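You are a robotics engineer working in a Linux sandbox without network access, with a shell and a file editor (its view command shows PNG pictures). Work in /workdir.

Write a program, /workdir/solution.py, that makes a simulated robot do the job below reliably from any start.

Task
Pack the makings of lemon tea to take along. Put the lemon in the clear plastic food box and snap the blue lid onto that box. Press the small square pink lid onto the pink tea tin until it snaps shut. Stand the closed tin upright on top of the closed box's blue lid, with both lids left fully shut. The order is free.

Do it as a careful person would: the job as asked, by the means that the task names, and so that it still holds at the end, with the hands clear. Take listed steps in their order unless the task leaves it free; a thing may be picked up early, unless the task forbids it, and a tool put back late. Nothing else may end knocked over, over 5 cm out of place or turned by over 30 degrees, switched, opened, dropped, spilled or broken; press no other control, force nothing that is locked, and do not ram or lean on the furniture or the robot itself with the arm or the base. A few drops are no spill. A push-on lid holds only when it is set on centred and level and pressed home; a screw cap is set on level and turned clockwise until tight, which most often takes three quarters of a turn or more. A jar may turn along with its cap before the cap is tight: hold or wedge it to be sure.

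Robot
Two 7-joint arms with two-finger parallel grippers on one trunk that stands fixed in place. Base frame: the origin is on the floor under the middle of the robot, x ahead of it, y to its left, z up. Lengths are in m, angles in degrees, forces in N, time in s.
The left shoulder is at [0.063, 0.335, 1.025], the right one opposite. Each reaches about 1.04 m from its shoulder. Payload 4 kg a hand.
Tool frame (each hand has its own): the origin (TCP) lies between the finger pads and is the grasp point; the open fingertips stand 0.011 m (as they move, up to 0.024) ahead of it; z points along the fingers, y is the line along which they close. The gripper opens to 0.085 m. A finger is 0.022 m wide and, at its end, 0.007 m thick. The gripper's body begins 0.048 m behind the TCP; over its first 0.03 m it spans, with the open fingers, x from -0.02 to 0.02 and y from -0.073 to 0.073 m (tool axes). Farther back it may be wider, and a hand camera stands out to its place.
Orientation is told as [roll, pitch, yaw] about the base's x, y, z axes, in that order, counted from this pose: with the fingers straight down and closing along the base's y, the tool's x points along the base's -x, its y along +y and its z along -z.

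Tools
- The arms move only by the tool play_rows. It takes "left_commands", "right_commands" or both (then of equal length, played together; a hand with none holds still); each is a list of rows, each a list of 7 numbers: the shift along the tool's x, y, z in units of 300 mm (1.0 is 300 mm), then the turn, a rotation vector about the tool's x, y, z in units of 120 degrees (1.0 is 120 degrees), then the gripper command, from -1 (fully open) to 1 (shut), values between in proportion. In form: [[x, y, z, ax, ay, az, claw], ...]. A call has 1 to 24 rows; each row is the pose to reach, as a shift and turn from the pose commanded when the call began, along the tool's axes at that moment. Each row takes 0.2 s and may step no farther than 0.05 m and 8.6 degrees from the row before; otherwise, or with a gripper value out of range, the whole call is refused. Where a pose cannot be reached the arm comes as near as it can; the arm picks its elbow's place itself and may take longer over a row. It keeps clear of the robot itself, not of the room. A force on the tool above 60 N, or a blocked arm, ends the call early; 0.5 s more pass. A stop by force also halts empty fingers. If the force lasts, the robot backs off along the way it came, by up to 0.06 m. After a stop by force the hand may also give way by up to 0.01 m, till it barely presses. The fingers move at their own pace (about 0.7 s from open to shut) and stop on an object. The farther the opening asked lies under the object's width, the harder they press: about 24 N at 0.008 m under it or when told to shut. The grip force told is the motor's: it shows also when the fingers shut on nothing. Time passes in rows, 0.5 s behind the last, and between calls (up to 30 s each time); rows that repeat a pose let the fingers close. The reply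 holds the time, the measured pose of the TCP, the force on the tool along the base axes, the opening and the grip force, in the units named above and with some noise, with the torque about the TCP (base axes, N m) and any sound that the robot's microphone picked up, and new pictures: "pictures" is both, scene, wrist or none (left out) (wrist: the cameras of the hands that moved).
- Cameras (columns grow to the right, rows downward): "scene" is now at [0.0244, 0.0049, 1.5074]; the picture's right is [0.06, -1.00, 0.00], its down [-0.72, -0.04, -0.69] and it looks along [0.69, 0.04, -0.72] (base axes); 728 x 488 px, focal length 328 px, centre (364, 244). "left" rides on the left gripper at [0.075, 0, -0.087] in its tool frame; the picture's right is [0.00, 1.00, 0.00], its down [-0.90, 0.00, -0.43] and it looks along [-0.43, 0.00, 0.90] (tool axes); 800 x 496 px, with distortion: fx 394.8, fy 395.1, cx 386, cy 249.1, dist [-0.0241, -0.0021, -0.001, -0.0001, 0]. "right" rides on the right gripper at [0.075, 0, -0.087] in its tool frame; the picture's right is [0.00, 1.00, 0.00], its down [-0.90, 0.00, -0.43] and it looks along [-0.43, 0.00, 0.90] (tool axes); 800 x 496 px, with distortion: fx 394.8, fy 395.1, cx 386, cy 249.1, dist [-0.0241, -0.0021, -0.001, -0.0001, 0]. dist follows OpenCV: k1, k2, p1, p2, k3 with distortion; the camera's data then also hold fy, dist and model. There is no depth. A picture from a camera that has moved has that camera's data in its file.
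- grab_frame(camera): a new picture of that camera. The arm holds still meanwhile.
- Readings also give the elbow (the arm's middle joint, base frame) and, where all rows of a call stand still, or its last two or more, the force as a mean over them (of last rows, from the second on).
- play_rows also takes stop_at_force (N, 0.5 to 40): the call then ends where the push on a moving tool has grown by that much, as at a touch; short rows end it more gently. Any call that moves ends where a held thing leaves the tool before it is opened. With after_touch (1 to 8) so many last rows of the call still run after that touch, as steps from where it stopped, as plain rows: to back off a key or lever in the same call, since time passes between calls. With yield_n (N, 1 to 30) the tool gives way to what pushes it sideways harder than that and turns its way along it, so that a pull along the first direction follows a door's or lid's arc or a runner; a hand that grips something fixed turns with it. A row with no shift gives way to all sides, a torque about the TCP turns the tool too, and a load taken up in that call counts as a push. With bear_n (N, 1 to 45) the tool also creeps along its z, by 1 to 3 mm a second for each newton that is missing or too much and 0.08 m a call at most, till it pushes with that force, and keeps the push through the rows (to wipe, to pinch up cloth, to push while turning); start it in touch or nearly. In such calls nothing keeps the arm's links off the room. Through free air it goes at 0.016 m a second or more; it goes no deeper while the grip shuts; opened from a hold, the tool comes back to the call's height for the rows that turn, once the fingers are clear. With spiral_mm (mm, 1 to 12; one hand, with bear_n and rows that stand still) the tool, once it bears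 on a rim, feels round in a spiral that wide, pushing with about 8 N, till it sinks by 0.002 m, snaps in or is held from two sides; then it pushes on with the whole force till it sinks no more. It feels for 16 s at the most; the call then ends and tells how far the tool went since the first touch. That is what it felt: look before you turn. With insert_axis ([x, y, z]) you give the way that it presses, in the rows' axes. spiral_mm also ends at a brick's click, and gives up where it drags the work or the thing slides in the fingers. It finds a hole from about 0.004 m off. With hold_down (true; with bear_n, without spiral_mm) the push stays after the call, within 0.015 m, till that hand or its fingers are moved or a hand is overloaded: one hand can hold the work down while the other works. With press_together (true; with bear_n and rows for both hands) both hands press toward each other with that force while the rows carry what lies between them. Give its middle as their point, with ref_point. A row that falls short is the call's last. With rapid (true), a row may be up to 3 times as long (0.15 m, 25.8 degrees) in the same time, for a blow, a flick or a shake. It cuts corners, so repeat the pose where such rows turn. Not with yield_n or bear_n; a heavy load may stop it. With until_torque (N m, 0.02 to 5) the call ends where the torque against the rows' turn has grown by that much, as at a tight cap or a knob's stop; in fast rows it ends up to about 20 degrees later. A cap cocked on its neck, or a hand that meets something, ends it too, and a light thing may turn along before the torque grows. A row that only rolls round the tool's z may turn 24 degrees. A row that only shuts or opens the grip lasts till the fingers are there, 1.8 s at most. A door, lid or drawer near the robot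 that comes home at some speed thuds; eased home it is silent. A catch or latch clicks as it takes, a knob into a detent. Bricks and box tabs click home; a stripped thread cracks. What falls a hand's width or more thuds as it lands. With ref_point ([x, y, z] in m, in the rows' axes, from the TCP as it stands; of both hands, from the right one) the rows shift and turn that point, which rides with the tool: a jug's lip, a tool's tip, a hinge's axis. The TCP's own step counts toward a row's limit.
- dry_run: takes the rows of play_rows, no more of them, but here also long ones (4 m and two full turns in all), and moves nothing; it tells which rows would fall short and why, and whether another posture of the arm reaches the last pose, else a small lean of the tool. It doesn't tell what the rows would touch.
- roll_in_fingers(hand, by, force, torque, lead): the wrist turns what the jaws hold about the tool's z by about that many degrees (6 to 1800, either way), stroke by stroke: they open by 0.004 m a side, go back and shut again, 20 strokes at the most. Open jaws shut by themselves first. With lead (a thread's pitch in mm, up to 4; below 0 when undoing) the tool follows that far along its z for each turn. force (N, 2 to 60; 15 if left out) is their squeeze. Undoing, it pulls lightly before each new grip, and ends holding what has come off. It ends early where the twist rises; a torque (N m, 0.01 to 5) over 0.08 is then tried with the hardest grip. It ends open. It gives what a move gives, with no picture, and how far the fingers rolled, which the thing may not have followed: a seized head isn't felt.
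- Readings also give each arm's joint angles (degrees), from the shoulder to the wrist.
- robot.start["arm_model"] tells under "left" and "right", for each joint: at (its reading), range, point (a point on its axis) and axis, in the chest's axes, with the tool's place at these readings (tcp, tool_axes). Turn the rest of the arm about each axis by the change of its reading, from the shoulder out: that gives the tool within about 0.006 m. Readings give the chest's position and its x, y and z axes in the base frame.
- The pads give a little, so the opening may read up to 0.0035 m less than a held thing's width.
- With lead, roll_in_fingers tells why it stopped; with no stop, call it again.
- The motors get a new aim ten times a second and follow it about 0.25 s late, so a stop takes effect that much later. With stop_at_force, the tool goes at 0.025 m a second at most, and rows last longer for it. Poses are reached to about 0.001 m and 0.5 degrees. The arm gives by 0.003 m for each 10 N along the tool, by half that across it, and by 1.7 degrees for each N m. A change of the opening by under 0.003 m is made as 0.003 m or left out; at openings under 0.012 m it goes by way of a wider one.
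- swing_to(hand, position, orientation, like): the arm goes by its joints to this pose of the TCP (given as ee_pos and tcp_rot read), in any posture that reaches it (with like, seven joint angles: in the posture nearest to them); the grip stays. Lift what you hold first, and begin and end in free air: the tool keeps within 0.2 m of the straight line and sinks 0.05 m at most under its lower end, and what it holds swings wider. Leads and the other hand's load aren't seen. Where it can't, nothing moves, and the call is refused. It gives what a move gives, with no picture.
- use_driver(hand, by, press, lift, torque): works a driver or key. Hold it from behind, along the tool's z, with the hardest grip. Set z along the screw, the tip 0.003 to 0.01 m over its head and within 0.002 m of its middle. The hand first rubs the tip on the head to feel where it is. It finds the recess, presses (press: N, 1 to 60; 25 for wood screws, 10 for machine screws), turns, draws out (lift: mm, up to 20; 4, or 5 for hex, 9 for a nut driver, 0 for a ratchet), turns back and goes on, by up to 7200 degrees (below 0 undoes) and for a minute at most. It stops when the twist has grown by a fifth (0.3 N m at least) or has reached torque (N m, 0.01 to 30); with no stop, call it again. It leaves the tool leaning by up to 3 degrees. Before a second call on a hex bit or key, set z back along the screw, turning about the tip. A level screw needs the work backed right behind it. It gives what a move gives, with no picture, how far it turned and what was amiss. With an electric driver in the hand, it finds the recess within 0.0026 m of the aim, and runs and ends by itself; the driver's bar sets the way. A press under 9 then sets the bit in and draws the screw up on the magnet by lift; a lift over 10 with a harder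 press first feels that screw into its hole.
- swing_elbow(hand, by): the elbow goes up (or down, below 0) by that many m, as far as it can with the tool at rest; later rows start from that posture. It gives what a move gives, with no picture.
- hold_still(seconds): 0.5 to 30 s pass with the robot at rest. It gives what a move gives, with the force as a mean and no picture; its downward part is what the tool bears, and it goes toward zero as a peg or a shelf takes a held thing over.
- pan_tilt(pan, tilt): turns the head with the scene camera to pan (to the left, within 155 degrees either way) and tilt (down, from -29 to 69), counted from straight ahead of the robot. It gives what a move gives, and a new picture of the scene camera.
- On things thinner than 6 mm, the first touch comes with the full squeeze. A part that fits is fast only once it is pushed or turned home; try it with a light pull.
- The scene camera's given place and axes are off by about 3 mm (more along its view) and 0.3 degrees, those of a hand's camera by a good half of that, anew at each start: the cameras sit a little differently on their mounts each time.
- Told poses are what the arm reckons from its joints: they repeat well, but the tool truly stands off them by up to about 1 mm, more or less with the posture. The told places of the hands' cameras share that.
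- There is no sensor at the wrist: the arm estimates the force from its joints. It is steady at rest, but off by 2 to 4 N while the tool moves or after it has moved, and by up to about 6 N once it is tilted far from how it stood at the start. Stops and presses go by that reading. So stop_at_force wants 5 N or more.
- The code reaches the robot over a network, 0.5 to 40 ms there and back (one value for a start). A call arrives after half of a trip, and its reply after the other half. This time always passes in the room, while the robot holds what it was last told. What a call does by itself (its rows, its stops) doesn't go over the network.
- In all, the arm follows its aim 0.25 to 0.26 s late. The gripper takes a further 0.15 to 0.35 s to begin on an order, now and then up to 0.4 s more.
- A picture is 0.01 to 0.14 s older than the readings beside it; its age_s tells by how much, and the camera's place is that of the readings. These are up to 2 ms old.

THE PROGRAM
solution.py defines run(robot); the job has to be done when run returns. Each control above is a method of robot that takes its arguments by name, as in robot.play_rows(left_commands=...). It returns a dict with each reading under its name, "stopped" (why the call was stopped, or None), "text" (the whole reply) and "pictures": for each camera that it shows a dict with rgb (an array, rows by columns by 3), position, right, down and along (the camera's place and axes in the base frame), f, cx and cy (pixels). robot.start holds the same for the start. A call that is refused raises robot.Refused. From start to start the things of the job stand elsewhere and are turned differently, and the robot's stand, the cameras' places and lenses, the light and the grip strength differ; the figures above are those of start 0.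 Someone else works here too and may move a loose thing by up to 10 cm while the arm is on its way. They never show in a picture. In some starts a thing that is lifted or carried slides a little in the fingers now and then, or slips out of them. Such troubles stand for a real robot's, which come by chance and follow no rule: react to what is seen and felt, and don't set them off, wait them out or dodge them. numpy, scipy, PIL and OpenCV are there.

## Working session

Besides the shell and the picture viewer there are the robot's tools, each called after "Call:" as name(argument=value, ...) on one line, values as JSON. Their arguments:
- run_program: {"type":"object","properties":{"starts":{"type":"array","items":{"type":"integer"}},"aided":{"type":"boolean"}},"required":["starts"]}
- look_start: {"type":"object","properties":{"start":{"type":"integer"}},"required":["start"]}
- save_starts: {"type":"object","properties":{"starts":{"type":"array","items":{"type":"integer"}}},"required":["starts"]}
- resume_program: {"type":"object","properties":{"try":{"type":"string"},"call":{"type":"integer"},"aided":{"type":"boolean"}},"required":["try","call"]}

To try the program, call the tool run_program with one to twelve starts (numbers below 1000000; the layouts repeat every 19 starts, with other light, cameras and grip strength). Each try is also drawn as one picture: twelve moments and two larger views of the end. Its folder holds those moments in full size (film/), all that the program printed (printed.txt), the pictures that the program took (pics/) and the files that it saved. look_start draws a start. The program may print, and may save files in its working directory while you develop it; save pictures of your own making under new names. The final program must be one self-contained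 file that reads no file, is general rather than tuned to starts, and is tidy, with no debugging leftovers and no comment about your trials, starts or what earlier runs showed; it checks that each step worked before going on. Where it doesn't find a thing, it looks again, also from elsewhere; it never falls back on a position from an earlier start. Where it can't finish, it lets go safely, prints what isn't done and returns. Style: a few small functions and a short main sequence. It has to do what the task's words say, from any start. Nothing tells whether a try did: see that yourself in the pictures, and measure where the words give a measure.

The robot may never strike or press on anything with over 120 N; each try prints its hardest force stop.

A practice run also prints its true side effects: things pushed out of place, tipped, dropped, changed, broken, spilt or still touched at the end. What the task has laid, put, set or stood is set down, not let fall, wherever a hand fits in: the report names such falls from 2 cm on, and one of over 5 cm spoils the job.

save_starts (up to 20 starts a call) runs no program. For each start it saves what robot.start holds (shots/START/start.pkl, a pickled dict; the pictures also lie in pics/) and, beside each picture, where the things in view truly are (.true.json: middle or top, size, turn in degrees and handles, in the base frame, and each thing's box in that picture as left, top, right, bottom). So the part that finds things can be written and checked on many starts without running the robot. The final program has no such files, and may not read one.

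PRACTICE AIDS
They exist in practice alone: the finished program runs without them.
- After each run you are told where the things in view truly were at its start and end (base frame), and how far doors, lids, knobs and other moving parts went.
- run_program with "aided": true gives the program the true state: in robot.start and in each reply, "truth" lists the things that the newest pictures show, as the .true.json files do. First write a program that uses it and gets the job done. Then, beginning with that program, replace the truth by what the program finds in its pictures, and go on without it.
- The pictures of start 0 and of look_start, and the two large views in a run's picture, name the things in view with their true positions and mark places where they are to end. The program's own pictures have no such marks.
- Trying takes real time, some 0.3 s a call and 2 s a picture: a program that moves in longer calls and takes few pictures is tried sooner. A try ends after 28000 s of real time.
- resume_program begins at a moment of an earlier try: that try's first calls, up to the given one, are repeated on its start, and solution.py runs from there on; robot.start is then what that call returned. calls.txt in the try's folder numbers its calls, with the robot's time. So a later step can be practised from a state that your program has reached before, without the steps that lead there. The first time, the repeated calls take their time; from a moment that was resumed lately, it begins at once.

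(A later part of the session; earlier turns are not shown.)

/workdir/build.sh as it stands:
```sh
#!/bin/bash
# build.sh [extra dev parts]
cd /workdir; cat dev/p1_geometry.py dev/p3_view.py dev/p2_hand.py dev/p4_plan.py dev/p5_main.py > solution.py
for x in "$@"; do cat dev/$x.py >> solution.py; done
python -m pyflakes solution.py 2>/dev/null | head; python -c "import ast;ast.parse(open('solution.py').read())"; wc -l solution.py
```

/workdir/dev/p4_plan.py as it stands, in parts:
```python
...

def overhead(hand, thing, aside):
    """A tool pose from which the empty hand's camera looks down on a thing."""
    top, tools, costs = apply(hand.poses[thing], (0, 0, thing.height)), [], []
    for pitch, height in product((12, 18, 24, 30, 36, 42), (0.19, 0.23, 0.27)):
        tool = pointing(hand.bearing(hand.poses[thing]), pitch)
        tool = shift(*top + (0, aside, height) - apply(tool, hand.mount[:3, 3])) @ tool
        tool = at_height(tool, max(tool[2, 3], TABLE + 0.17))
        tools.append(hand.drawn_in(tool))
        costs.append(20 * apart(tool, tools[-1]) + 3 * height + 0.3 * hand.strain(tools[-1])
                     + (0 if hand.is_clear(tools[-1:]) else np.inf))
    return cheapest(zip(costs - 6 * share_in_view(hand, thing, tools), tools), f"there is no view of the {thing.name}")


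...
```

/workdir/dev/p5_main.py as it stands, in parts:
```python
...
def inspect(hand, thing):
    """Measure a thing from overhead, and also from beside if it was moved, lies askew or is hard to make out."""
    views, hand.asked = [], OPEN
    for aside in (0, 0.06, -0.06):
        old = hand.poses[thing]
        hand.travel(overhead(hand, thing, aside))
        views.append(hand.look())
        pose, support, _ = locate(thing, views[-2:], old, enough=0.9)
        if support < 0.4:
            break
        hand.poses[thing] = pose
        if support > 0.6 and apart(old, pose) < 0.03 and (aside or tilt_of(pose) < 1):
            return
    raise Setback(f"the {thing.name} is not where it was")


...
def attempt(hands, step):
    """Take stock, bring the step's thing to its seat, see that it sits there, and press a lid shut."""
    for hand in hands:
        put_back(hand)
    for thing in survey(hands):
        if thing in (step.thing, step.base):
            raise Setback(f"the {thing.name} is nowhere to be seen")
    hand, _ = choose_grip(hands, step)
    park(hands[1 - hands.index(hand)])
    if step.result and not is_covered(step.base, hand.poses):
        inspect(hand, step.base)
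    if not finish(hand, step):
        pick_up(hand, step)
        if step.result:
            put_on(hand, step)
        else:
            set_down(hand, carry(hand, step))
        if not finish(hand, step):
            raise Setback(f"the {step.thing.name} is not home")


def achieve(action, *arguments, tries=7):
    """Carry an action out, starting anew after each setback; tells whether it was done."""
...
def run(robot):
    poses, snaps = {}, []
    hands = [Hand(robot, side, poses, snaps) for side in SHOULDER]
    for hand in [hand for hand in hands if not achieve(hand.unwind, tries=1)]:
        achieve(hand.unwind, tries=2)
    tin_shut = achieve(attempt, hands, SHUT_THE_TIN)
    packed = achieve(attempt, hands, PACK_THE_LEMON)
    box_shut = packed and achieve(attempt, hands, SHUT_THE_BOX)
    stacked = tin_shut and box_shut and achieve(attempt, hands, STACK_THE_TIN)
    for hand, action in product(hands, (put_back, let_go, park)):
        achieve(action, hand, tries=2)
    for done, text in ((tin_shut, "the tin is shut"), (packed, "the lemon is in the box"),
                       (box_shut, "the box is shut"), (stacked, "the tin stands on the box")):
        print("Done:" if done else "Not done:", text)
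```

Call:
run_program(starts=[1,4,9,13,16,19,200,203,205,208,209,211])

```text
start 1: the program ran to its end; ended at 15 s after 2 calls; force stops 0; side effects: none; picture: runs/027_start1/film.png
truly, at the start (base frame, m): lemon middle [0.825, 0.49, 0.788], turned -120.0 degrees; food box top [0.659, 0.016, 0.764], turned 30.0 degrees; food box middle [0.659, 0.016, 0.791], turned 30.0 degrees; tea tin middle [0.731, 0.216, 0.816], turned 148.0 degrees; lid middle [0.72, -0.25, 0.768], turned -90.0 degrees
truly, at the end (base frame, m): lemon middle [0.825, 0.49, 0.788], turned -120.0 degrees; food box top [0.659, 0.016, 0.764], turned 30.0 degrees; food box middle [0.659, 0.016, 0.791], turned 30.0 degrees; tea tin middle [0.731, 0.216, 0.816], turned 148.0 degrees; lid middle [0.72, -0.25, 0.768], turned -90.0 degrees; lid middle [0.7, 0.35, 0.769], turned -90.0 degrees
l [0.35, 0.7, 1.02] [-59, 24, -9, 82, 4, 75, -131] -> 7.3 [-4, 10, -4, 84, 1, 56, 0]
r [0.45, -0.11, 1.06] [12, 21, -26, 80, 9, 82, 142] -> 15.1 [0, 10, 1, 84, -1, 56, 2]

start 4: the program ran to its end; ended at 16 s after 2 calls; force stops 0; side effects: none; picture: runs/027_start4/film.png
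truly, at the start (base frame, m): lemon middle [0.86, 0.276, 0.788], turned -147.0 degrees; food box top [0.729, -0.084, 0.764], turned 17.0 degrees; food box middle [0.729, -0.084, 0.791], turned 17.0 degrees; tea tin middle [0.677, 0.104, 0.816], turned -100.0 degrees; lid middle [0.77, -0.3, 0.768], turned -90.0 degrees
truly, at the end (base frame, m): lemon middle [0.86, 0.276, 0.788], turned -147.0 degrees; food box top [0.729, -0.084, 0.764], turned 17.0 degrees; food box middle [0.729, -0.084, 0.791], turned 17.0 degrees; tea tin middle [0.677, 0.104, 0.816], turned -100.0 degrees; lid middle [0.77, -0.3, 0.768], turned -90.0 degrees; lid middle [0.75, 0.3, 0.769], turned -90.0 degrees
l [0.41, 0.2, 1.08] [-6, 12, -32, 90, 6, 80, 153] -> 8.4 [-2, 10, -1, 84, 0, 56, 1]
r [0.5, -0.21, 1.04] [-16, 29, -52, 80, 23, 82, 145] -> 16.3 [-3, 10, -2, 84, 0, 56, 0]

start 9: the program ran to its end; ended at 15 s after 2 calls; force stops 0; side effects: none; picture: runs/027_start9/film.png
truly, at the start (base frame, m): lemon middle [0.81, 0.144, 0.788], turned 170.0 degrees; food box top [0.726, -0.062, 0.764], turned 162.0 degrees; food box middle [0.726, -0.062, 0.791], turned 162.0 degrees; tea tin middle [0.669, 0.145, 0.816], turned -72.0 degrees; lid middle [0.72, -0.35, 0.768], turned -90.0 degrees; lid middle [0.7, 0.25, 0.769], turned -90.0 degrees
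truly, at the end (base frame, m): lemon middle [0.81, 0.144, 0.788], turned 170.0 degrees; food box top [0.726, -0.062, 0.764], turned 162.0 degrees; food box middle [0.726, -0.062, 0.791], turned 162.0 degrees; tea tin middle [0.669, 0.145, 0.816], turned -72.0 degrees; lid middle [0.72, -0.35, 0.768], turned -90.0 degrees; lid middle [0.7, 0.25, 0.769], turned -90.0 degrees
l [0.5, 0.2, 1.01] [-17, 34, -57, 84, 28, 78, 139] -> 7.7 [-3, 10, -3, 84, 0, 56, 0]
r [0.49, -0.23, 1.04] [-26, 32, -65, 84, 29, 82, 141] -> 15.4 [-4, 10, -4, 84, 1, 56, 0]

start 13: the program ran to its end; ended at 16 s after 2 calls; force stops 0; side effects: none; picture: runs/027_start13/film.png
truly, at the start (base frame, m): lemon middle [0.759, 0.445, 0.788], turned -88.0 degrees; food box top [0.675, -0.117, 0.764], turned 19.0 degrees; food box middle [0.675, -0.117, 0.791], turned 19.0 degrees; tea tin middle [0.707, 0.068, 0.816], turned -72.0 degrees; lid middle [0.72, -0.35, 0.768], turned -90.0 degrees; lid middle [0.7, 0.25, 0.769], turned -90.0 degrees
truly, at the end (base frame, m): lemon middle [0.759, 0.445, 0.788], turned -88.0 degrees; food box top [0.675, -0.117, 0.764], turned 19.0 degrees; food box middle [0.675, -0.117, 0.791], turned 19.0 degrees; tea tin middle [0.707, 0.068, 0.816], turned -72.0 degrees; lid middle [0.72, -0.35, 0.768], turned -90.0 degrees; lid middle [0.7, 0.25, 0.769], turned -90.0 degrees
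l [0.51, 0.18, 1.03] [-10, 32, -48, 78, 23, 80, 142] -> 7.8 [-3, 10, -2, 84, 0, 56, 1]
r [0.42, -0.19, 1.09] [-15, 15, -48, 86, 12, 84, 147] -> 15.8 [-4, 10, -4, 84, 1, 56, 0]

start 16: the program ran to its end; ended at 16 s after 2 calls; force stops 0; side effects: none; picture: runs/027_start16/film.png
truly, at the start (base frame, m): lemon middle [0.85, 0.239, 0.788], turned -59.0 degrees; food box top [0.787, -0.112, 0.764], turned -141.0 degrees; food box middle [0.787, -0.112, 0.791], turned -141.0 degrees; tea tin middle [0.704, 0.069, 0.816], turned 116.0 degrees; lid middle [0.77, -0.35, 0.768], turned -90.0 degrees
truly, at the end (base frame, m): lemon middle [0.85, 0.239, 0.788], turned -59.0 degrees; food box top [0.787, -0.112, 0.764], turned -141.0 degrees; food box middle [0.787, -0.112, 0.791], turned -141.0 degrees; tea tin middle [0.704, 0.069, 0.816], turned 116.0 degrees; lid middle [0.77, -0.35, 0.768], turned -90.0 degrees; lid middle [0.75, 0.25, 0.769], turned -90.0 degrees
l [0.42, 0.19, 1.1] [-4, 12, -32, 84, 6, 86, 152] -> 8.3 [-2, 10, -1, 84, 0, 56, 1]
r [0.47, -0.27, 1.07] [-37, 34, -79, 84, 33, 89, 140] -> 16.0 [-2, 10, -2, 84, 0, 56, 1]

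start 19: the program ran to its end; ended at 16 s after 2 calls; force stops 0; side effects: none; picture: runs/027_start19/film.png
truly, at the start (base frame, m): lemon middle [0.775, 0.527, 0.788], turned 41.0 degrees; food box top [0.739, 0.035, 0.764], turned 136.0 degrees; food box middle [0.739, 0.035, 0.791], turned 136.0 degrees; tea tin middle [0.665, 0.242, 0.816], turned 57.0 degrees; lid middle [0.77, -0.25, 0.768], turned -90.0 degrees; lid middle [0.75, 0.35, 0.769], turned -90.0 degrees
truly, at the end (base frame, m): lemon middle [0.775, 0.527, 0.788], turned 41.0 degrees; food box top [0.739, 0.035, 0.764], turned 136.0 degrees; food box middle [0.739, 0.035, 0.791], turned 136.0 degrees; tea tin middle [0.665, 0.242, 0.816], turned 57.0 degrees; lid middle [0.77, -0.25, 0.768], turned -90.0 degrees; lid middle [0.75, 0.35, 0.769], turned -90.0 degrees
l [0.52, 0.35, 1.05] [36, 30, 66, 81, -28, 86, -152] -> 8.4 [0, 10, 2, 84, -1, 56, 1]
r [0.53, -0.12, 1.02] [7, 33, -32, 70, 17, 81, 143] -> 16.3 [0, 10, 1, 84, -1, 56, 1]

start 200: the program ran to its end; ended at 15 s after 2 calls; force stops 0; side effects: none; picture: runs/027_start200/film.png
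truly, at the start (base frame, m): lemon middle [0.79, 0.406, 0.788], turned -164.0 degrees; food box middle [0.821, -0.04, 0.791], turned -87.0 degrees; tea tin middle [0.784, 0.131, 0.816], turned 13.0 degrees; lid middle [0.77, -0.3, 0.768], turned -90.0 degrees
truly, at the end (base frame, m): lemon middle [0.79, 0.406, 0.788], turned -164.0 degrees; food box top [0.821, -0.04, 0.764], turned -87.0 degrees; food box middle [0.821, -0.04, 0.791], turned -87.0 degrees; tea tin middle [0.784, 0.131, 0.816], turned 13.0 degrees; lid middle [0.77, -0.3, 0.768], turned -90.0 degrees; lid middle [0.75, 0.3, 0.769], turned -90.0 degrees
l [0.39, 0.67, 1.03] [-29, 24, 27, 80, -11, 78, -124] -> 7.0 [-2, 10, -1, 84, 0, 56, 1]
r [0.44, -0.13, 1.11] [6, 20, -33, 74, 10, 90, 143] -> 14.8 [1, 10, 2, 84, -2, 56, 2]

start 203: the program ran to its end; ended at 16 s after 2 calls; force stops 0; side effects: none; picture: runs/027_start203/film.png
truly, at the start (base frame, m): lemon middle [0.759, 0.445, 0.788], turned -88.0 degrees; food box top [0.675, -0.117, 0.764], turned 19.0 degrees; food box middle [0.675, -0.117, 0.791], turned 19.0 degrees; tea tin middle [0.707, 0.068, 0.816], turned -72.0 degrees; lid middle [0.72, -0.35, 0.768], turned -90.0 degrees; lid middle [0.7, 0.25, 0.769], turned -90.0 degrees
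truly, at the end (base frame, m): lemon middle [0.759, 0.445, 0.788], turned -88.0 degrees; food box top [0.675, -0.117, 0.764], turned 19.0 degrees; food box middle [0.675, -0.117, 0.791], turned 19.0 degrees; tea tin middle [0.707, 0.068, 0.816], turned -72.0 degrees; lid middle [0.72, -0.35, 0.768], turned -90.0 degrees; lid middle [0.7, 0.25, 0.769], turned -90.0 degrees
l [0.43, 0.15, 1.08] [0, 17, -36, 83, 10, 83, 145] -> 8.0 [-2, 10, -1, 84, 0, 56, 1]
r [0.48, -0.25, 1.03] [-26, 26, -54, 87, 21, 78, 150] -> 16.3 [-4, 10, -4, 84, 1, 56, 0]

start 205: the program ran to its end; ended at 15 s after 2 calls; force stops 0; side effects: none; picture: runs/027_start205/film.png
truly, at the start (base frame, m): lemon middle [0.793, 0.36, 0.788], turned -178.0 degrees; food box top [0.718, -0.074, 0.764], turned 98.0 degrees; food box middle [0.718, -0.074, 0.791], turned 98.0 degrees; tea tin middle [0.818, 0.176, 0.816], turned -88.0 degrees; lid middle [0.72, -0.35, 0.768], turned -90.0 degrees
truly, at the end (base frame, m): lemon middle [0.793, 0.36, 0.788], turned -178.0 degrees; food box top [0.718, -0.074, 0.764], turned 98.0 degrees; food box middle [0.718, -0.074, 0.791], turned 98.0 degrees; tea tin middle [0.818, 0.176, 0.816], turned -88.0 degrees; lid middle [0.72, -0.35, 0.768], turned -90.0 degrees; lid middle [0.7, 0.25, 0.769], turned -90.0 degrees
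l [0.31, 0.58, 1.1] [-44, 5, 2, 92, 0, 83, -134] -> 7.5 [-3, 10, -2, 84, 0, 56, 1]
r [0.44, -0.15, 1.08] [-3, 19, -41, 82, 12, 84, 142] -> 15.3 [-4, 10, -4, 84, 1, 56, 0]

start 208: the program ran to its end; ended at 15 s after 2 calls; force stops 0; side effects: none; picture: runs/027_start208/film.png
truly, at the start (base frame, m): lemon middle [0.66, 0.448, 0.788], turned -97.0 degrees; food box top [0.658, 0.021, 0.764], turned 4.0 degrees; food box middle [0.658, 0.021, 0.791], turned 4.0 degrees; tea tin middle [0.774, 0.194, 0.816], turned -136.0 degrees; lid middle [0.72, -0.3, 0.768], turned -90.0 degrees; lid middle [0.7, 0.3, 0.769], turned -90.0 degrees
truly, at the end (base frame, m): lemon middle [0.66, 0.448, 0.788], turned -97.0 degrees; food box top [0.658, 0.021, 0.764], turned 4.0 degrees; food box middle [0.658, 0.021, 0.791], turned 4.0 degrees; tea tin middle [0.774, 0.194, 0.816], turned -136.0 degrees; lid middle [0.72, -0.3, 0.768], turned -90.0 degrees; lid middle [0.7, 0.3, 0.769], turned -90.0 degrees
l [0.46, 0.29, 1.01] [134, -49, 81, 96, 48, 92, 125] -> 7.0 [-2, 10, -1, 84, 0, 56, 1]
r [0.44, -0.13, 1.1] [7, 19, -31, 77, 10, 86, 143] -> 14.8 [0, 10, 1, 84, -1, 56, 1]

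start 209: the program ran to its end; ended at 15 s after 2 calls; force stops 0; side effects: none; picture: runs/027_start209/film.png
truly, at the start (base frame, m): lemon middle [0.775, 0.527, 0.788], turned 41.0 degrees; food box top [0.739, 0.035, 0.764], turned 136.0 degrees; food box middle [0.739, 0.035, 0.791], turned 136.0 degrees; tea tin middle [0.665, 0.242, 0.816], turned 57.0 degrees; lid middle [0.77, -0.25, 0.768], turned -90.0 degrees
truly, at the end (base frame, m): lemon middle [0.775, 0.527, 0.788], turned 41.0 degrees; food box top [0.739, 0.035, 0.764], turned 136.0 degrees; food box middle [0.739, 0.035, 0.791], turned 136.0 degrees; tea tin middle [0.665, 0.242, 0.816], turned 57.0 degrees; lid middle [0.77, -0.25, 0.768], turned -90.0 degrees; lid middle [0.75, 0.35, 0.769], turned -90.0 degrees
l [0.45, 0.3, 1.11] [129, -36, 84, 84, 36, 98, 139] -> 7.7 [0, 10, 0, 84, 0, 56, 1]
r [0.37, -0.05, 1.04] [33, 16, -11, 88, 3, 76, 135] -> 15.2 [0, 10, 0, 84, 0, 56, 1]

start 211: the program ran to its end; ended at 15 s after 2 calls; force stops 0; side effects: none; picture: runs/027_start211/film.png
truly, at the start (base frame, m): lemon middle [0.838, 0.41, 0.788], turned -2.0 degrees; food box top [0.707, -0.117, 0.764], turned 143.0 degrees; food box middle [0.707, -0.117, 0.791], turned 143.0 degrees; tea tin middle [0.86, 0.114, 0.816], turned 53.0 degrees; lid middle [0.77, -0.35, 0.768], turned -90.0 degrees
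truly, at the end (base frame, m): lemon middle [0.838, 0.41, 0.788], turned -2.0 degrees; food box top [0.707, -0.117, 0.764], turned 143.0 degrees; food box middle [0.707, -0.117, 0.791], turned 143.0 degrees; tea tin middle [0.86, 0.114, 0.816], turned 53.0 degrees; lid middle [0.77, -0.35, 0.768], turned -90.0 degrees; lid middle [0.75, 0.25, 0.769], turned -90.0 degrees
l [0.31, 0.57, 1.1] [-40, 5, 4, 92, 0, 83, -136] -> 7.6 [-2, 10, -1, 84, 0, 56, 0]
r [0.52, -0.17, 1.04] [-7, 32, -46, 75, 22, 83, 142] -> 15.4 [-4, 10, -3, 84, 0, 56, 1]
```

```bash
cd /workdir && PYTHONPATH=. python - <<'E'
from dev.ed import *
sub(M,'''    for hand in [hand for hand in hands if not achieve(hand.unwind, tries=1)]:
''','''    for hand in hands:
''')
E
./build.sh spy
```

```text
986 solution.py
```

Call:
run_program(starts=[208,209,300,301,302,303,304,305,306,307,308,309])

```text
start 208: the program ran to its end; ended at 234 s after 113 calls; force stops 0; side effects: none; picture: runs/028_start208/film.png
truly, at the start (base frame, m): lemon middle [0.66, 0.448, 0.788], turned -97.0 degrees; food box top [0.658, 0.021, 0.764], turned 4.0 degrees; food box middle [0.658, 0.021, 0.791], turned 4.0 degrees; tea tin middle [0.774, 0.194, 0.816], turned -136.0 degrees; lid middle [0.72, -0.3, 0.768], turned -90.0 degrees; lid middle [0.7, 0.3, 0.769], turned -90.0 degrees
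truly, at the end (base frame, m): food box middle [0.661, 0.024, 0.791], turned 5.0 degrees; tea tin middle [0.663, 0.027, 0.882], turned -115.0 degrees; lid middle [0.661, 0.024, 0.821], turned 5.0 degrees
Done: the tin is shut
Done: the lemon is in the box
Done: the box is shut
Done: the tin stands on the box

start 209: the program ran to its end; ended at 228 s after 113 calls; force stops 0; side effects: none; picture: runs/028_start209/film.png
truly, at the start (base frame, m): lemon middle [0.775, 0.527, 0.788], turned 41.0 degrees; food box top [0.739, 0.035, 0.764], turned 136.0 degrees; food box middle [0.739, 0.035, 0.791], turned 136.0 degrees; tea tin middle [0.665, 0.242, 0.816], turned 57.0 degrees; lid middle [0.77, -0.25, 0.768], turned -90.0 degrees
truly, at the end (base frame, m): food box middle [0.743, 0.035, 0.791], turned 136.0 degrees; tea tin middle [0.746, 0.037, 0.882], turned 62.0 degrees; lid middle [0.743, 0.035, 0.821], turned -43.0 degrees
Done: the tin is shut
Done: the lemon is in the box
Done: the box is shut
Done: the tin stands on the box

start 300: the program ran to its end; ended at 228 s after 114 calls; force stops 0; side effects: none; picture: runs/028_start300/film.png
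truly, at the start (base frame, m): lemon middle [0.793, 0.36, 0.788], turned -178.0 degrees; food box top [0.718, -0.074, 0.764], turned 98.0 degrees; food box middle [0.718, -0.074, 0.791], turned 98.0 degrees; tea tin middle [0.818, 0.176, 0.816], turned -88.0 degrees; lid middle [0.72, -0.35, 0.768], turned -90.0 degrees; lid middle [0.7, 0.25, 0.769], turned -90.0 degrees
truly, at the end (base frame, m): food box middle [0.721, -0.073, 0.791], turned 98.0 degrees; tea tin middle [0.722, -0.072, 0.882], turned -127.0 degrees; lid middle [0.721, -0.073, 0.821], turned -82.0 degrees
Done: the tin is shut
Done: the lemon is in the box
Done: the box is shut
Done: the tin stands on the box

start 301: the program ran to its end; ended at 229 s after 117 calls; force stops 0; side effects: none; picture: runs/028_start301/film.png
truly, at the start (base frame, m): lemon middle [0.85, 0.239, 0.788], turned -59.0 degrees; food box top [0.787, -0.112, 0.764], turned -141.0 degrees; food box middle [0.787, -0.112, 0.791], turned -141.0 degrees; tea tin middle [0.704, 0.069, 0.816], turned 116.0 degrees; lid middle [0.77, -0.35, 0.768], turned -90.0 degrees
truly, at the end (base frame, m): food box middle [0.79, -0.112, 0.791], turned -141.0 degrees; tea tin middle [0.791, -0.11, 0.882], turned 114.0 degrees; lid middle [0.79, -0.112, 0.821], turned -141.0 degrees
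Done: the tin is shut
Done: the lemon is in the box
Done: the box is shut
Done: the tin stands on the box

start 302: the program ran to its end; ended at 224 s after 112 calls; force stops 0; side effects: none; picture: runs/028_start302/film.png
truly, at the start (base frame, m): lemon middle [0.791, 0.45, 0.788], turned 134.0 degrees; food box top [0.657, -0.023, 0.764], turned -178.0 degrees; food box middle [0.657, -0.023, 0.791], turned -178.0 degrees; tea tin middle [0.653, 0.111, 0.816], turned 85.0 degrees; lid middle [0.72, -0.3, 0.768], turned -90.0 degrees
truly, at the end (base frame, m): food box middle [0.66, -0.022, 0.791], turned -178.0 degrees; tea tin middle [0.662, -0.023, 0.882], turned 62.0 degrees; lid middle [0.66, -0.022, 0.821], turned 2.0 degrees
Done: the tin is shut
Done: the lemon is in the box
Done: the box is shut
Done: the tin stands on the box

start 303: the program ran to its end; ended at 237 s after 112 calls; force stops 0; side effects: none; picture: runs/028_start303/film.png
truly, at the start (base frame, m): lemon middle [0.66, 0.448, 0.788], turned -97.0 degrees; food box top [0.658, 0.021, 0.764], turned 5.0 degrees; food box middle [0.658, 0.021, 0.791], turned 5.0 degrees; tea tin middle [0.774, 0.194, 0.816], turned -136.0 degrees; lid middle [0.72, -0.3, 0.768], turned -90.0 degrees; lid middle [0.7, 0.3, 0.769], turned -90.0 degrees
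truly, at the end (base frame, m): food box middle [0.659, 0.022, 0.791], turned 4.0 degrees; tea tin middle [0.66, 0.022, 0.882], turned -116.0 degrees; lid middle [0.659, 0.022, 0.821], turned 4.0 degrees
Done: the tin is shut
Done: the lemon is in the box
Done: the box is shut
Done: the tin stands on the box

start 304: the program ran to its end; ended at 227 s after 113 calls; force stops 0; side effects: none; picture: runs/028_start304/film.png
truly, at the start (base frame, m): lemon middle [0.775, 0.527, 0.788], turned 41.0 degrees; food box top [0.739, 0.035, 0.764], turned 136.0 degrees; food box middle [0.739, 0.035, 0.791], turned 136.0 degrees; tea tin middle [0.665, 0.242, 0.816], turned 57.0 degrees; lid middle [0.77, -0.25, 0.768], turned -90.0 degrees; lid middle [0.75, 0.35, 0.769], turned -90.0 degrees
truly, at the end (base frame, m): food box middle [0.74, 0.034, 0.791], turned 137.0 degrees; tea tin middle [0.74, 0.035, 0.882], turned 61.0 degrees; lid middle [0.74, 0.034, 0.821], turned -43.0 degrees
Done: the tin is shut
Done: the lemon is in the box
Done: the box is shut
Done: the tin stands on the box

start 305: the program ran to its end; ended at 227 s after 113 calls; force stops 0; side effects: none; picture: runs/028_start305/film.png
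truly, at the start (base frame, m): lemon middle [0.825, 0.49, 0.788], turned -120.0 degrees; food box top [0.659, 0.016, 0.764], turned 30.0 degrees; food box middle [0.659, 0.016, 0.791], turned 30.0 degrees; tea tin middle [0.731, 0.216, 0.816], turned 148.0 degrees; lid middle [0.72, -0.25, 0.768], turned -90.0 degrees
truly, at the end (base frame, m): food box middle [0.661, 0.018, 0.791], turned 30.0 degrees; tea tin middle [0.661, 0.018, 0.882], turned 150.0 degrees; lid middle [0.661, 0.018, 0.821], turned -150.0 degrees
Done: the tin is shut
Done: the lemon is in the box
Done: the box is shut
Done: the tin stands on the box

start 306: the program ran to its end; ended at 234 s after 114 calls; force stops 0; side effects: none; picture: runs/028_start306/film.png
truly, at the start (base frame, m): lemon middle [0.838, 0.41, 0.788], turned -2.0 degrees; food box top [0.707, -0.117, 0.764], turned 143.0 degrees; food box middle [0.707, -0.117, 0.791], turned 143.0 degrees; tea tin middle [0.86, 0.114, 0.816], turned 53.0 degrees; lid middle [0.77, -0.35, 0.768], turned -90.0 degrees
truly, at the end (base frame, m): lemon middle [0.698, -0.118, 0.792], turned -78.0 degrees; food box middle [0.709, -0.115, 0.791], turned 143.0 degrees; tea tin middle [0.709, -0.115, 0.882], turned 52.0 degrees; lid middle [0.709, -0.115, 0.821], turned -37.0 degrees
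Done: the tin is shut
Done: the lemon is in the box
Done: the box is shut
Done: the tin stands on the box

start 307: the program ran to its end; ended at 241 s after 116 calls; force stops 0; side effects: none; picture: runs/028_start307/film.png
truly, at the start (base frame, m): lemon middle [0.828, 0.506, 0.788], turned 97.0 degrees; food box top [0.703, -0.026, 0.764], turned -118.0 degrees; food box middle [0.703, -0.026, 0.791], turned -118.0 degrees; tea tin middle [0.72, 0.189, 0.816], turned -100.0 degrees; lid middle [0.72, -0.3, 0.768], turned -90.0 degrees; lid middle [0.7, 0.3, 0.769], turned -90.0 degrees
truly, at the end (base frame, m): food box middle [0.706, -0.024, 0.791], turned -118.0 degrees; tea tin middle [0.707, -0.023, 0.882], turned -118.0 degrees; lid middle [0.706, -0.024, 0.821], turned -118.0 degrees
Done: the tin is shut
Done: the lemon is in the box
Done: the box is shut
Done: the tin stands on the box

start 308: the program ran to its end; ended at 228 s after 112 calls; force stops 0; side effects: none; picture: runs/028_start308/film.png
truly, at the start (base frame, m): lemon middle [0.86, 0.276, 0.788], turned -147.0 degrees; food box top [0.729, -0.084, 0.764], turned 17.0 degrees; food box middle [0.729, -0.084, 0.791], turned 17.0 degrees; tea tin middle [0.677, 0.104, 0.816], turned -100.0 degrees; lid middle [0.77, -0.3, 0.768], turned -90.0 degrees; lid middle [0.75, 0.3, 0.769], turned -90.0 degrees
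truly, at the end (base frame, m): food box middle [0.733, -0.086, 0.791], turned 17.0 degrees; tea tin middle [0.734, -0.086, 0.882], turned -118.0 degrees; lid middle [0.733, -0.086, 0.821], turned -163.0 degrees
Done: the tin is shut
Done: the lemon is in the box
Done: the box is shut
Done: the tin stands on the box

start 309: the program ran to its end; ended at 260 s after 127 calls; force stops 0; side effects: none; picture: runs/028_start309/film.png
truly, at the start (base frame, m): lemon middle [0.835, 0.46, 0.788], turned 133.0 degrees; food box top [0.658, -0.077, 0.764], turned -90.0 degrees; food box middle [0.658, -0.077, 0.791], turned -90.0 degrees; tea tin middle [0.806, 0.146, 0.816], turned -147.0 degrees; lid middle [0.72, -0.3, 0.768], turned -90.0 degrees
truly, at the end (base frame, m): food box middle [0.66, -0.075, 0.791], turned -90.0 degrees; tea tin middle [0.662, -0.072, 0.882], turned -120.0 degrees; lid middle [0.66, -0.075, 0.821], turned -90.0 degrees
Setback: the food box is not where it was
Done: the tin is shut
Done: the lemon is in the box
Done: the box is shut
Done: the tin stands on the box
```

```bash
cd /workdir && grep -vE "^   e|TRUE" runs/028_start309/log.txt | grep -n -B12 -A6 -m1 SETBACK | cut -c1-260; python - <<'E'
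import re,glob,numpy as np
for d in sorted(glob.glob('runs/028_*')):
    J=np.array([eval(m) for m in re.findall(r' J (\[.*\])',open(d+'/log.txt').read())])
    print(d[-3:],J.min(0),J.max(0), len(re.findall('out of reach',open(d+'/log.txt').read())))
E
ls runs/028_start309/pics | grep png | tr '\n' ' '
```

```text
101-LOCATE lemon [0.6621, -0.0782, 0.76] yaw 168.3 tilt 0.0 0.86/1.00 (1.09s)
102-CHOOSE_GRIP blue lid right [0.7297, -0.3951, 0.7978] yaw -0.0 tilt 8.0 (0.02s)
103-  61 t141.6 l n11 [0.4991, 0.5496, 1.0504] [-0.1, 20.2, 179.9] F [0.9, -1.2, -1.2] op 0.0853 J [-24, 13, 12, 94, -17, 57, 43]
104-  62 t144.8 r n10 [0.6175, -0.0927, 0.9478] [-0.2, 17.9, -156.7] F [-0.8, 0.1, 1.5] op 0.0853 J [15, 34, -13, 83, 10, 47, -7]
105-  63 grab_frame {'camera': 'right'}
106-LOCATE food box [0.66, -0.076, 0.76] yaw 90.1 tilt 0.0 0.53/1.00 (0.21s)
107-  64 t146.9 r n4 [0.6085, -0.037, 0.9532] [-0.2, 12.0, -156.4] F [-0.1, 1.4, 1.3] op 0.0853 J [22, 39, -12, 70, 11, 60, -12]
108-  65 grab_frame {'camera': 'right'}
109-LOCATE food box [0.66, -0.076, 0.76] yaw 90.1 tilt 0.0 0.53/1.00 (0.50s)
110-  66 t149.4 r n5 [0.6292, -0.148, 0.9305] [-0.4, 24.0, -156.6] F [-1.7, 0.6, 0.4] op 0.0853 J [6, 31, -15, 93, 9, 33, 0]
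111-  67 grab_frame {'camera': 'right'}
112-LOCATE food box [0.66, -0.0762, 0.76] yaw 90.1 tilt 0.0 0.52/1.00 (0.48s)
113:SETBACK the food box is not where it was
114-  68 t153.0 r n10 [0.5998, -0.0793, 1.151] [-0.3, 30.0, 179.7] F [-1.2, -0.3, 0.8] op 0.0853 J [28, 20, -8, 70, 21, 66, -39]
115-  69 grab_frame {'camera': 'right'}
116-  70 t156.4 l n11 [0.5996, 0.319, 1.1502] [0.2, 30.0, -179.8] F [-0.4, 0.5, -1.1] op 0.0853 J [3, 10, 2, 84, 0, 56, -1]
117-  71 grab_frame {'camera': 'left'}
118-LOCATE closed tin [0.8079, 0.1469, 0.76] yaw 31.3 tilt 0.0 0.88/1.00 (0.68s)
119-LOCATE food box [0.6598, -0.0768, 0.76] yaw 90.0 tilt 0.0 0.79/1.00 (2.02s)
208 [-26  10 -19  40 -19  32 -90] [33 60 23 94 20 72 44] 0
209 [-28  10 -23  40 -17  36 -39] [30 66 14 94 21 77 43] 0
300 [-26   9 -15  38 -18  24 -50] [44 66 17 94 21 72 44] 0
301 [-35  10 -23  25 -18  36 -75] [32 69 17 94 21 89 68] 0
302 [-26  10 -30  38 -18  44 -39] [32 63 16 94 21 81 63] 0
303 [-27  10 -30  30 -18  32 -66] [32 64 22 94 21 85 64] 0
304 [-28  10 -21  31 -18  35 -40] [30 66 14 94 22 83 44] 0
305 [-28  10 -28  35 -18  30 -88] [33 70 22 94 21 77 44] 0
306 [-27  10 -34  32 -20  12 -39] [34 67 19 94 21 68 47] 0
307 [-31  10 -18  32 -19  38 -85] [32 64 28 94 21 88 44] 0
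308 [-32  10 -39  38 -17  28 -47] [30 71 19 94 22 72 82] 0
309 [-26  10 -31  35 -18  14 -39] [43 69 16 94 21 78 64] 0
000_left.png 000_right.png 000_scene.png 006_left.png 008_right.png 012_left.png 015_left.png 017_left.png 022_left.png 026_left.png 030_left.png 035_left.png 050_left.png 052_right.png 057_left.png 060_left.png 065_left.png 073_left.png 075_left.png 078_right.png 082_right.png 084_right.png 087_right.png 089_right.png 091_left.png 095_right.png 097_right.png 099_right.png 102_right.png 104_right.png 109_right.png 112_right.png 116_right.png 120_right.png 134_right.png 136_left.png 140_left.png 142_left.png 146_left.png 154_left.png 
```

View /workdir/runs/028_start309/film.png

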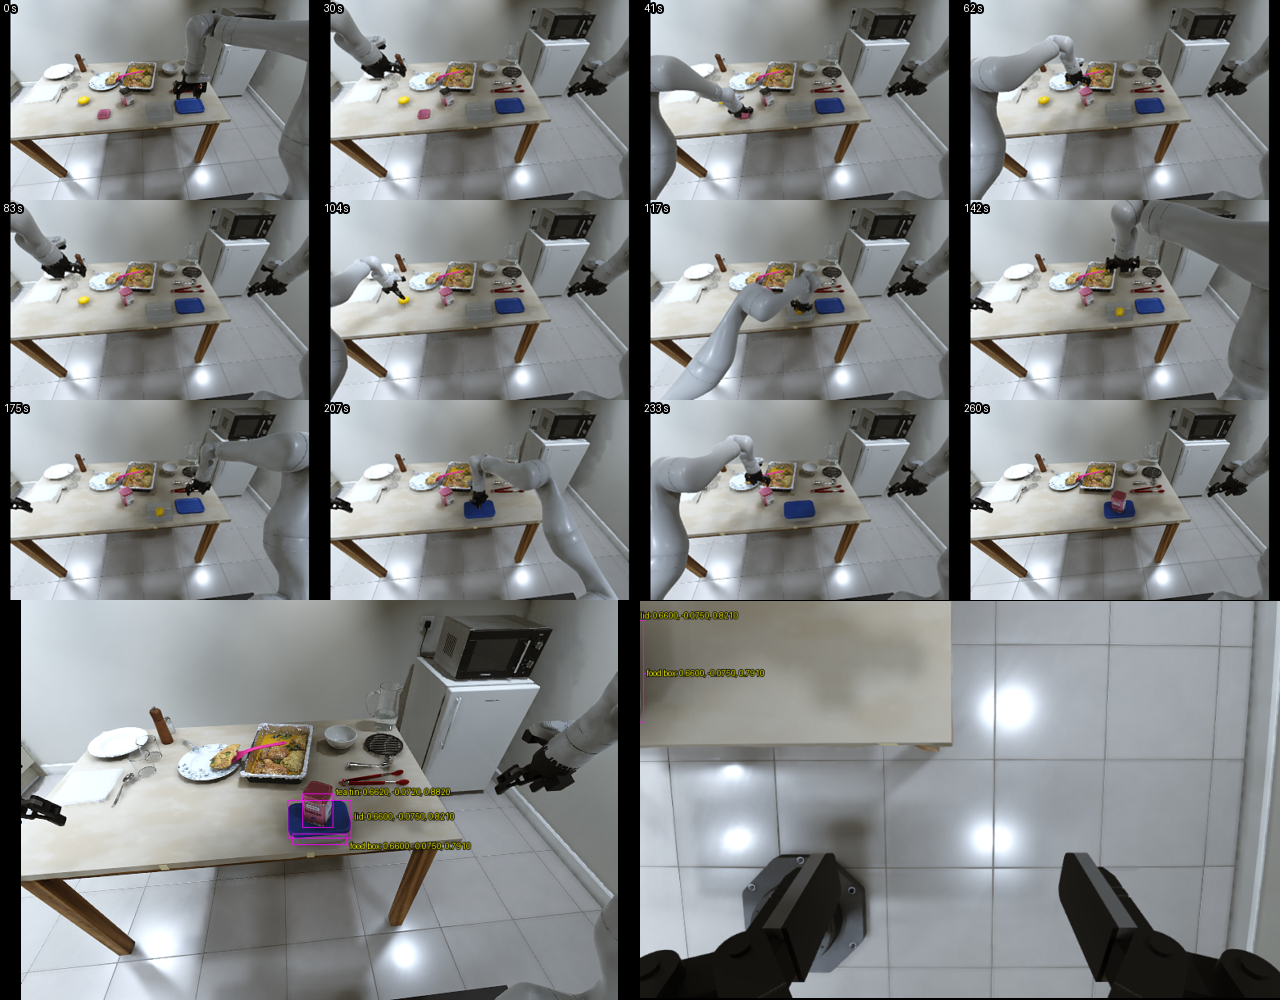

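```bash
cd /workdir; grep -E "food box" runs/028_start309/log.txt | cut -c1-200; echo; for d in runs/028_*; do echo -n "${d: -3}: "; grep -E "LOCATE food box" $d/log.txt | sed 's/.* \([0-9.]*\)\/[0-9.]* (.*/\1/' | tr '\n' ' '; echo; done; cat dev/lib2.py
```

```text
LOCATE food box [0.6598, -0.0767, 0.76] yaw 90.0 tilt 0.0 0.79/1.00 (2.18s)
LOCATE food box [0.6596, -0.0769, 0.76] yaw 90.0 tilt 0.0 0.80/1.00 (2.08s)
TRACK food box True 0.59/0.63 [0.6577, -0.0763, 0.76] yaw 90.0 tilt 0.0 d [-1.9  0.6  0. ]
LOCATE food box [0.6597, -0.0769, 0.76] yaw 90.0 tilt 0.0 0.80/1.00 (1.96s)
LOCATE food box [0.66, -0.076, 0.76] yaw 90.1 tilt 0.0 0.53/1.00 (0.21s)
LOCATE food box [0.66, -0.076, 0.76] yaw 90.1 tilt 0.0 0.53/1.00 (0.50s)
LOCATE food box [0.66, -0.0762, 0.76] yaw 90.1 tilt 0.0 0.52/1.00 (0.48s)
SETBACK the food box is not where it was
LOCATE food box [0.6598, -0.0768, 0.76] yaw 90.0 tilt 0.0 0.79/1.00 (2.02s)
LOCATE food box [0.6598, -0.076, 0.76] yaw 90.1 tilt 0.0 0.53/1.00 (0.22s)
LOCATE food box [0.6598, -0.076, 0.76] yaw 90.1 tilt 0.0 0.52/1.00 (0.46s)
LOCATE food box [0.6596, -0.0765, 0.76] yaw 90.2 tilt 0.0 0.63/1.00 (0.49s)
TRACK food box True 0.28/0.28 [0.6605, -0.0779, 0.76] yaw 89.7 tilt 0.0 d [ 0.9 -1.4  0. ]

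208: 0.82 0.85 0.83 0.91 
209: 0.83 0.79 0.44 0.79 0.97 0.56 
300: 0.99 0.98 0.97 0.97 
301: 0.94 0.96 0.96 0.99 
302: 0.82 0.76 0.75 0.98 0.46 
303: 0.87 0.90 0.91 0.96 0.48 
304: 0.83 0.84 0.84 0.97 
305: 0.91 0.93 0.53 0.94 0.90 
306: 0.89 0.89 0.89 0.88 
307: 0.97 0.99 0.99 0.98 
308: 0.86 0.87 0.60 0.87 0.86 
309: 0.79 0.80 0.80 0.53 0.53 0.52 0.79 0.53 0.52 0.63 
import sys,types,pickle,os,gzip,glob,time
import numpy as np, cv2
src=''.join(open(f'/workdir/dev/{p}.py').read() for p in ('p1_geometry','p3_view','p2_hand','p4_plan','p5_main'))
S=types.ModuleType('S'); exec(compile(src,'S','exec'),S.__dict__)
globals().update({k:v for k,v in S.__dict__.items() if not k.startswith('__')})
from dev.vis import load,tile
BYNAME={t.name:t for t in vars(S).values() if isinstance(t,Thing)}
np.set_printoptions(precision=2,suppress=True,linewidth=200)
def metas(run):
    d='/workdir/runs/'+os.path.basename(run); M=pickle.load(gzip.open(d+'/meta.pkl.gz'))
    for m in M: m['file']=f"{d}/pics/{m['n']+1:03d}_{m['side']}.png"; m['run']=os.path.basename(run)
    fs=[f for f in sorted(glob.glob(d+'/pics/*.png')) if not os.path.basename(f).startswith('000') and 'scene' not in f]
    if len(fs)==len(M):
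        for m,f in zip(M,fs): m['file']=f
    return M
def allmetas(pat): return [m for d in sorted(glob.glob('/workdir/runs/'+pat)) if os.path.exists(d+'/meta.pkl.gz') for m in metas(d)]
def fakehand(m,v):
    h=Hand.__new__(Hand); h.side=m['side']; h.reply={h.side+'_opening':m['opening']}; h.lens=v; h.mount=inv(m['tool'])@v.pose
    h.fingers=Sighting(np.eye(4),1,1); h.load=BYNAME.get(m['load']); h.load_pose=m['load_pose']; return h
def V(m,with_load=True):
    v=View(load(m['file'])); v.pose=m['cam']@m.get('E',np.eye(4)); v.blind=fakehand(m,v).blind_spots(with_load); return v
def old(): return pickle.load(open('/workdir/pics/ds_00789.pkl','rb'))
def tagged(R,*tags): return [m for ms in R.values() for m in ms if m['tag'] in tags]
def tpose(m,t):
    t={SHUT_BOX:BOX,SHUT_TIN:TIN}.get(t,t)
    c,yaw,tilt,ft=m['truth'][t.name]; z=c[2]-t.height/2
    if abs(z-0.76)<0.0012: z=0.76
    return shift(c[0],c[1],z)@turn(z=yaw)
def draw(v,look,pose,size=500,gain=1.0,m=25):
    pts,n,out,st,seen=edges(look,v,look.colour(v.rgb),pose,3); pts,out,st=pts[seen],out[seen],st[seen]; uv=v.project(apply(pose,pts))
    if len(uv)==0: return np.zeros((10,10,3),np.uint8)
    lo=np.maximum(uv.min(0)-m,0).astype(int); hi=(uv.max(0)+m).astype(int)
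    im=np.clip(v.rgb*gain,0,255).astype(np.uint8); im[v.blind&(np.indices(v.blind.shape).sum(0)%8==0)]=(0,0,255)
    im=im[lo[1]:hi[1],lo[0]:hi[0]]; sc=size/max(im.shape[:2]); im=cv2.resize(im,None,fx=sc,fy=sc,interpolation=cv2.INTER_CUBIC)
    for u,o,s in zip(uv,out,st): cv2.circle(im,tuple(((u-lo+.5)*sc).astype(int).tolist()),1,(0,255,0) if abs(o)<2 and s>.5 else (255,0,0),-1)
    return im
def err(t,p,q,tool=None):
    d=p[:3,3]-q[:3,3]
    if tool is not None: d=turn(z=-yaw_of(tool))[:3,:3]@d
    s=90 if t.length==t.width else 180
    return np.r_[d*1000,(yaw_of(p)-yaw_of(q)+s/2)%s-s/2,tilt_of(p)]

def truetool(m):
    d=os.path.dirname(m['file']); raw=View(load(m['file']))
    mount=np.array([[0,-.9026,-.4305,.075],[1,0,0,0],[0,-.4305,.9026,-.087],[0,0,0,1]])
    return m.get('tool2',raw.pose@inv(mount))
```

View /workdir/runs/028_start309/pics/082_right.png

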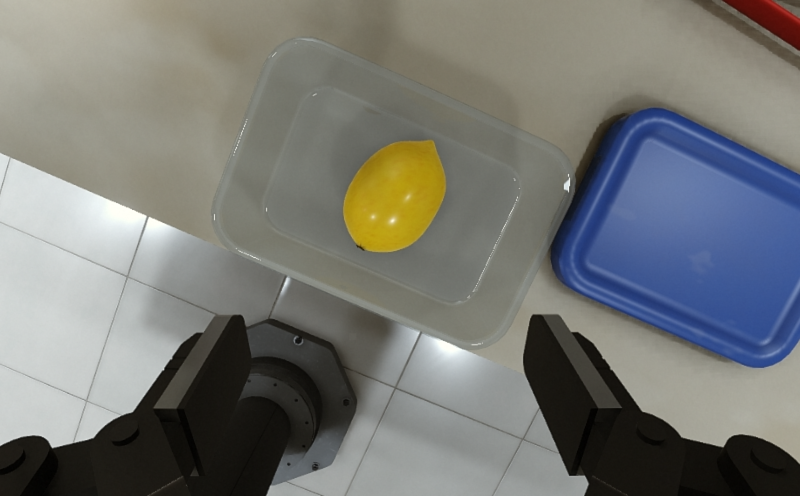

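```bash
cd /workdir && PYTHONPATH=. python - <<'E'
from dev.ed import *
sub(P,'''def overhead(hand, thing, aside):
    """A tool pose from which the empty hand's camera looks down on a thing."""''','''def overhead(hand, thing, back, aside):
    """A tool pose from which the empty hand's camera looks down on a thing, from that far back and aside."""''')
sub(P,'(0, aside, height)','(-back, aside, height)')
sub(M,'for aside in (0, 0.06, -0.06):','for back, aside in ((0, 0), (0.065, 0.04), (0.09, -0.04)):')
sub(M,'overhead(hand, thing, aside)','overhead(hand, thing, back, aside)')
E
./build.sh spy
```

```text
986 solution.py
```

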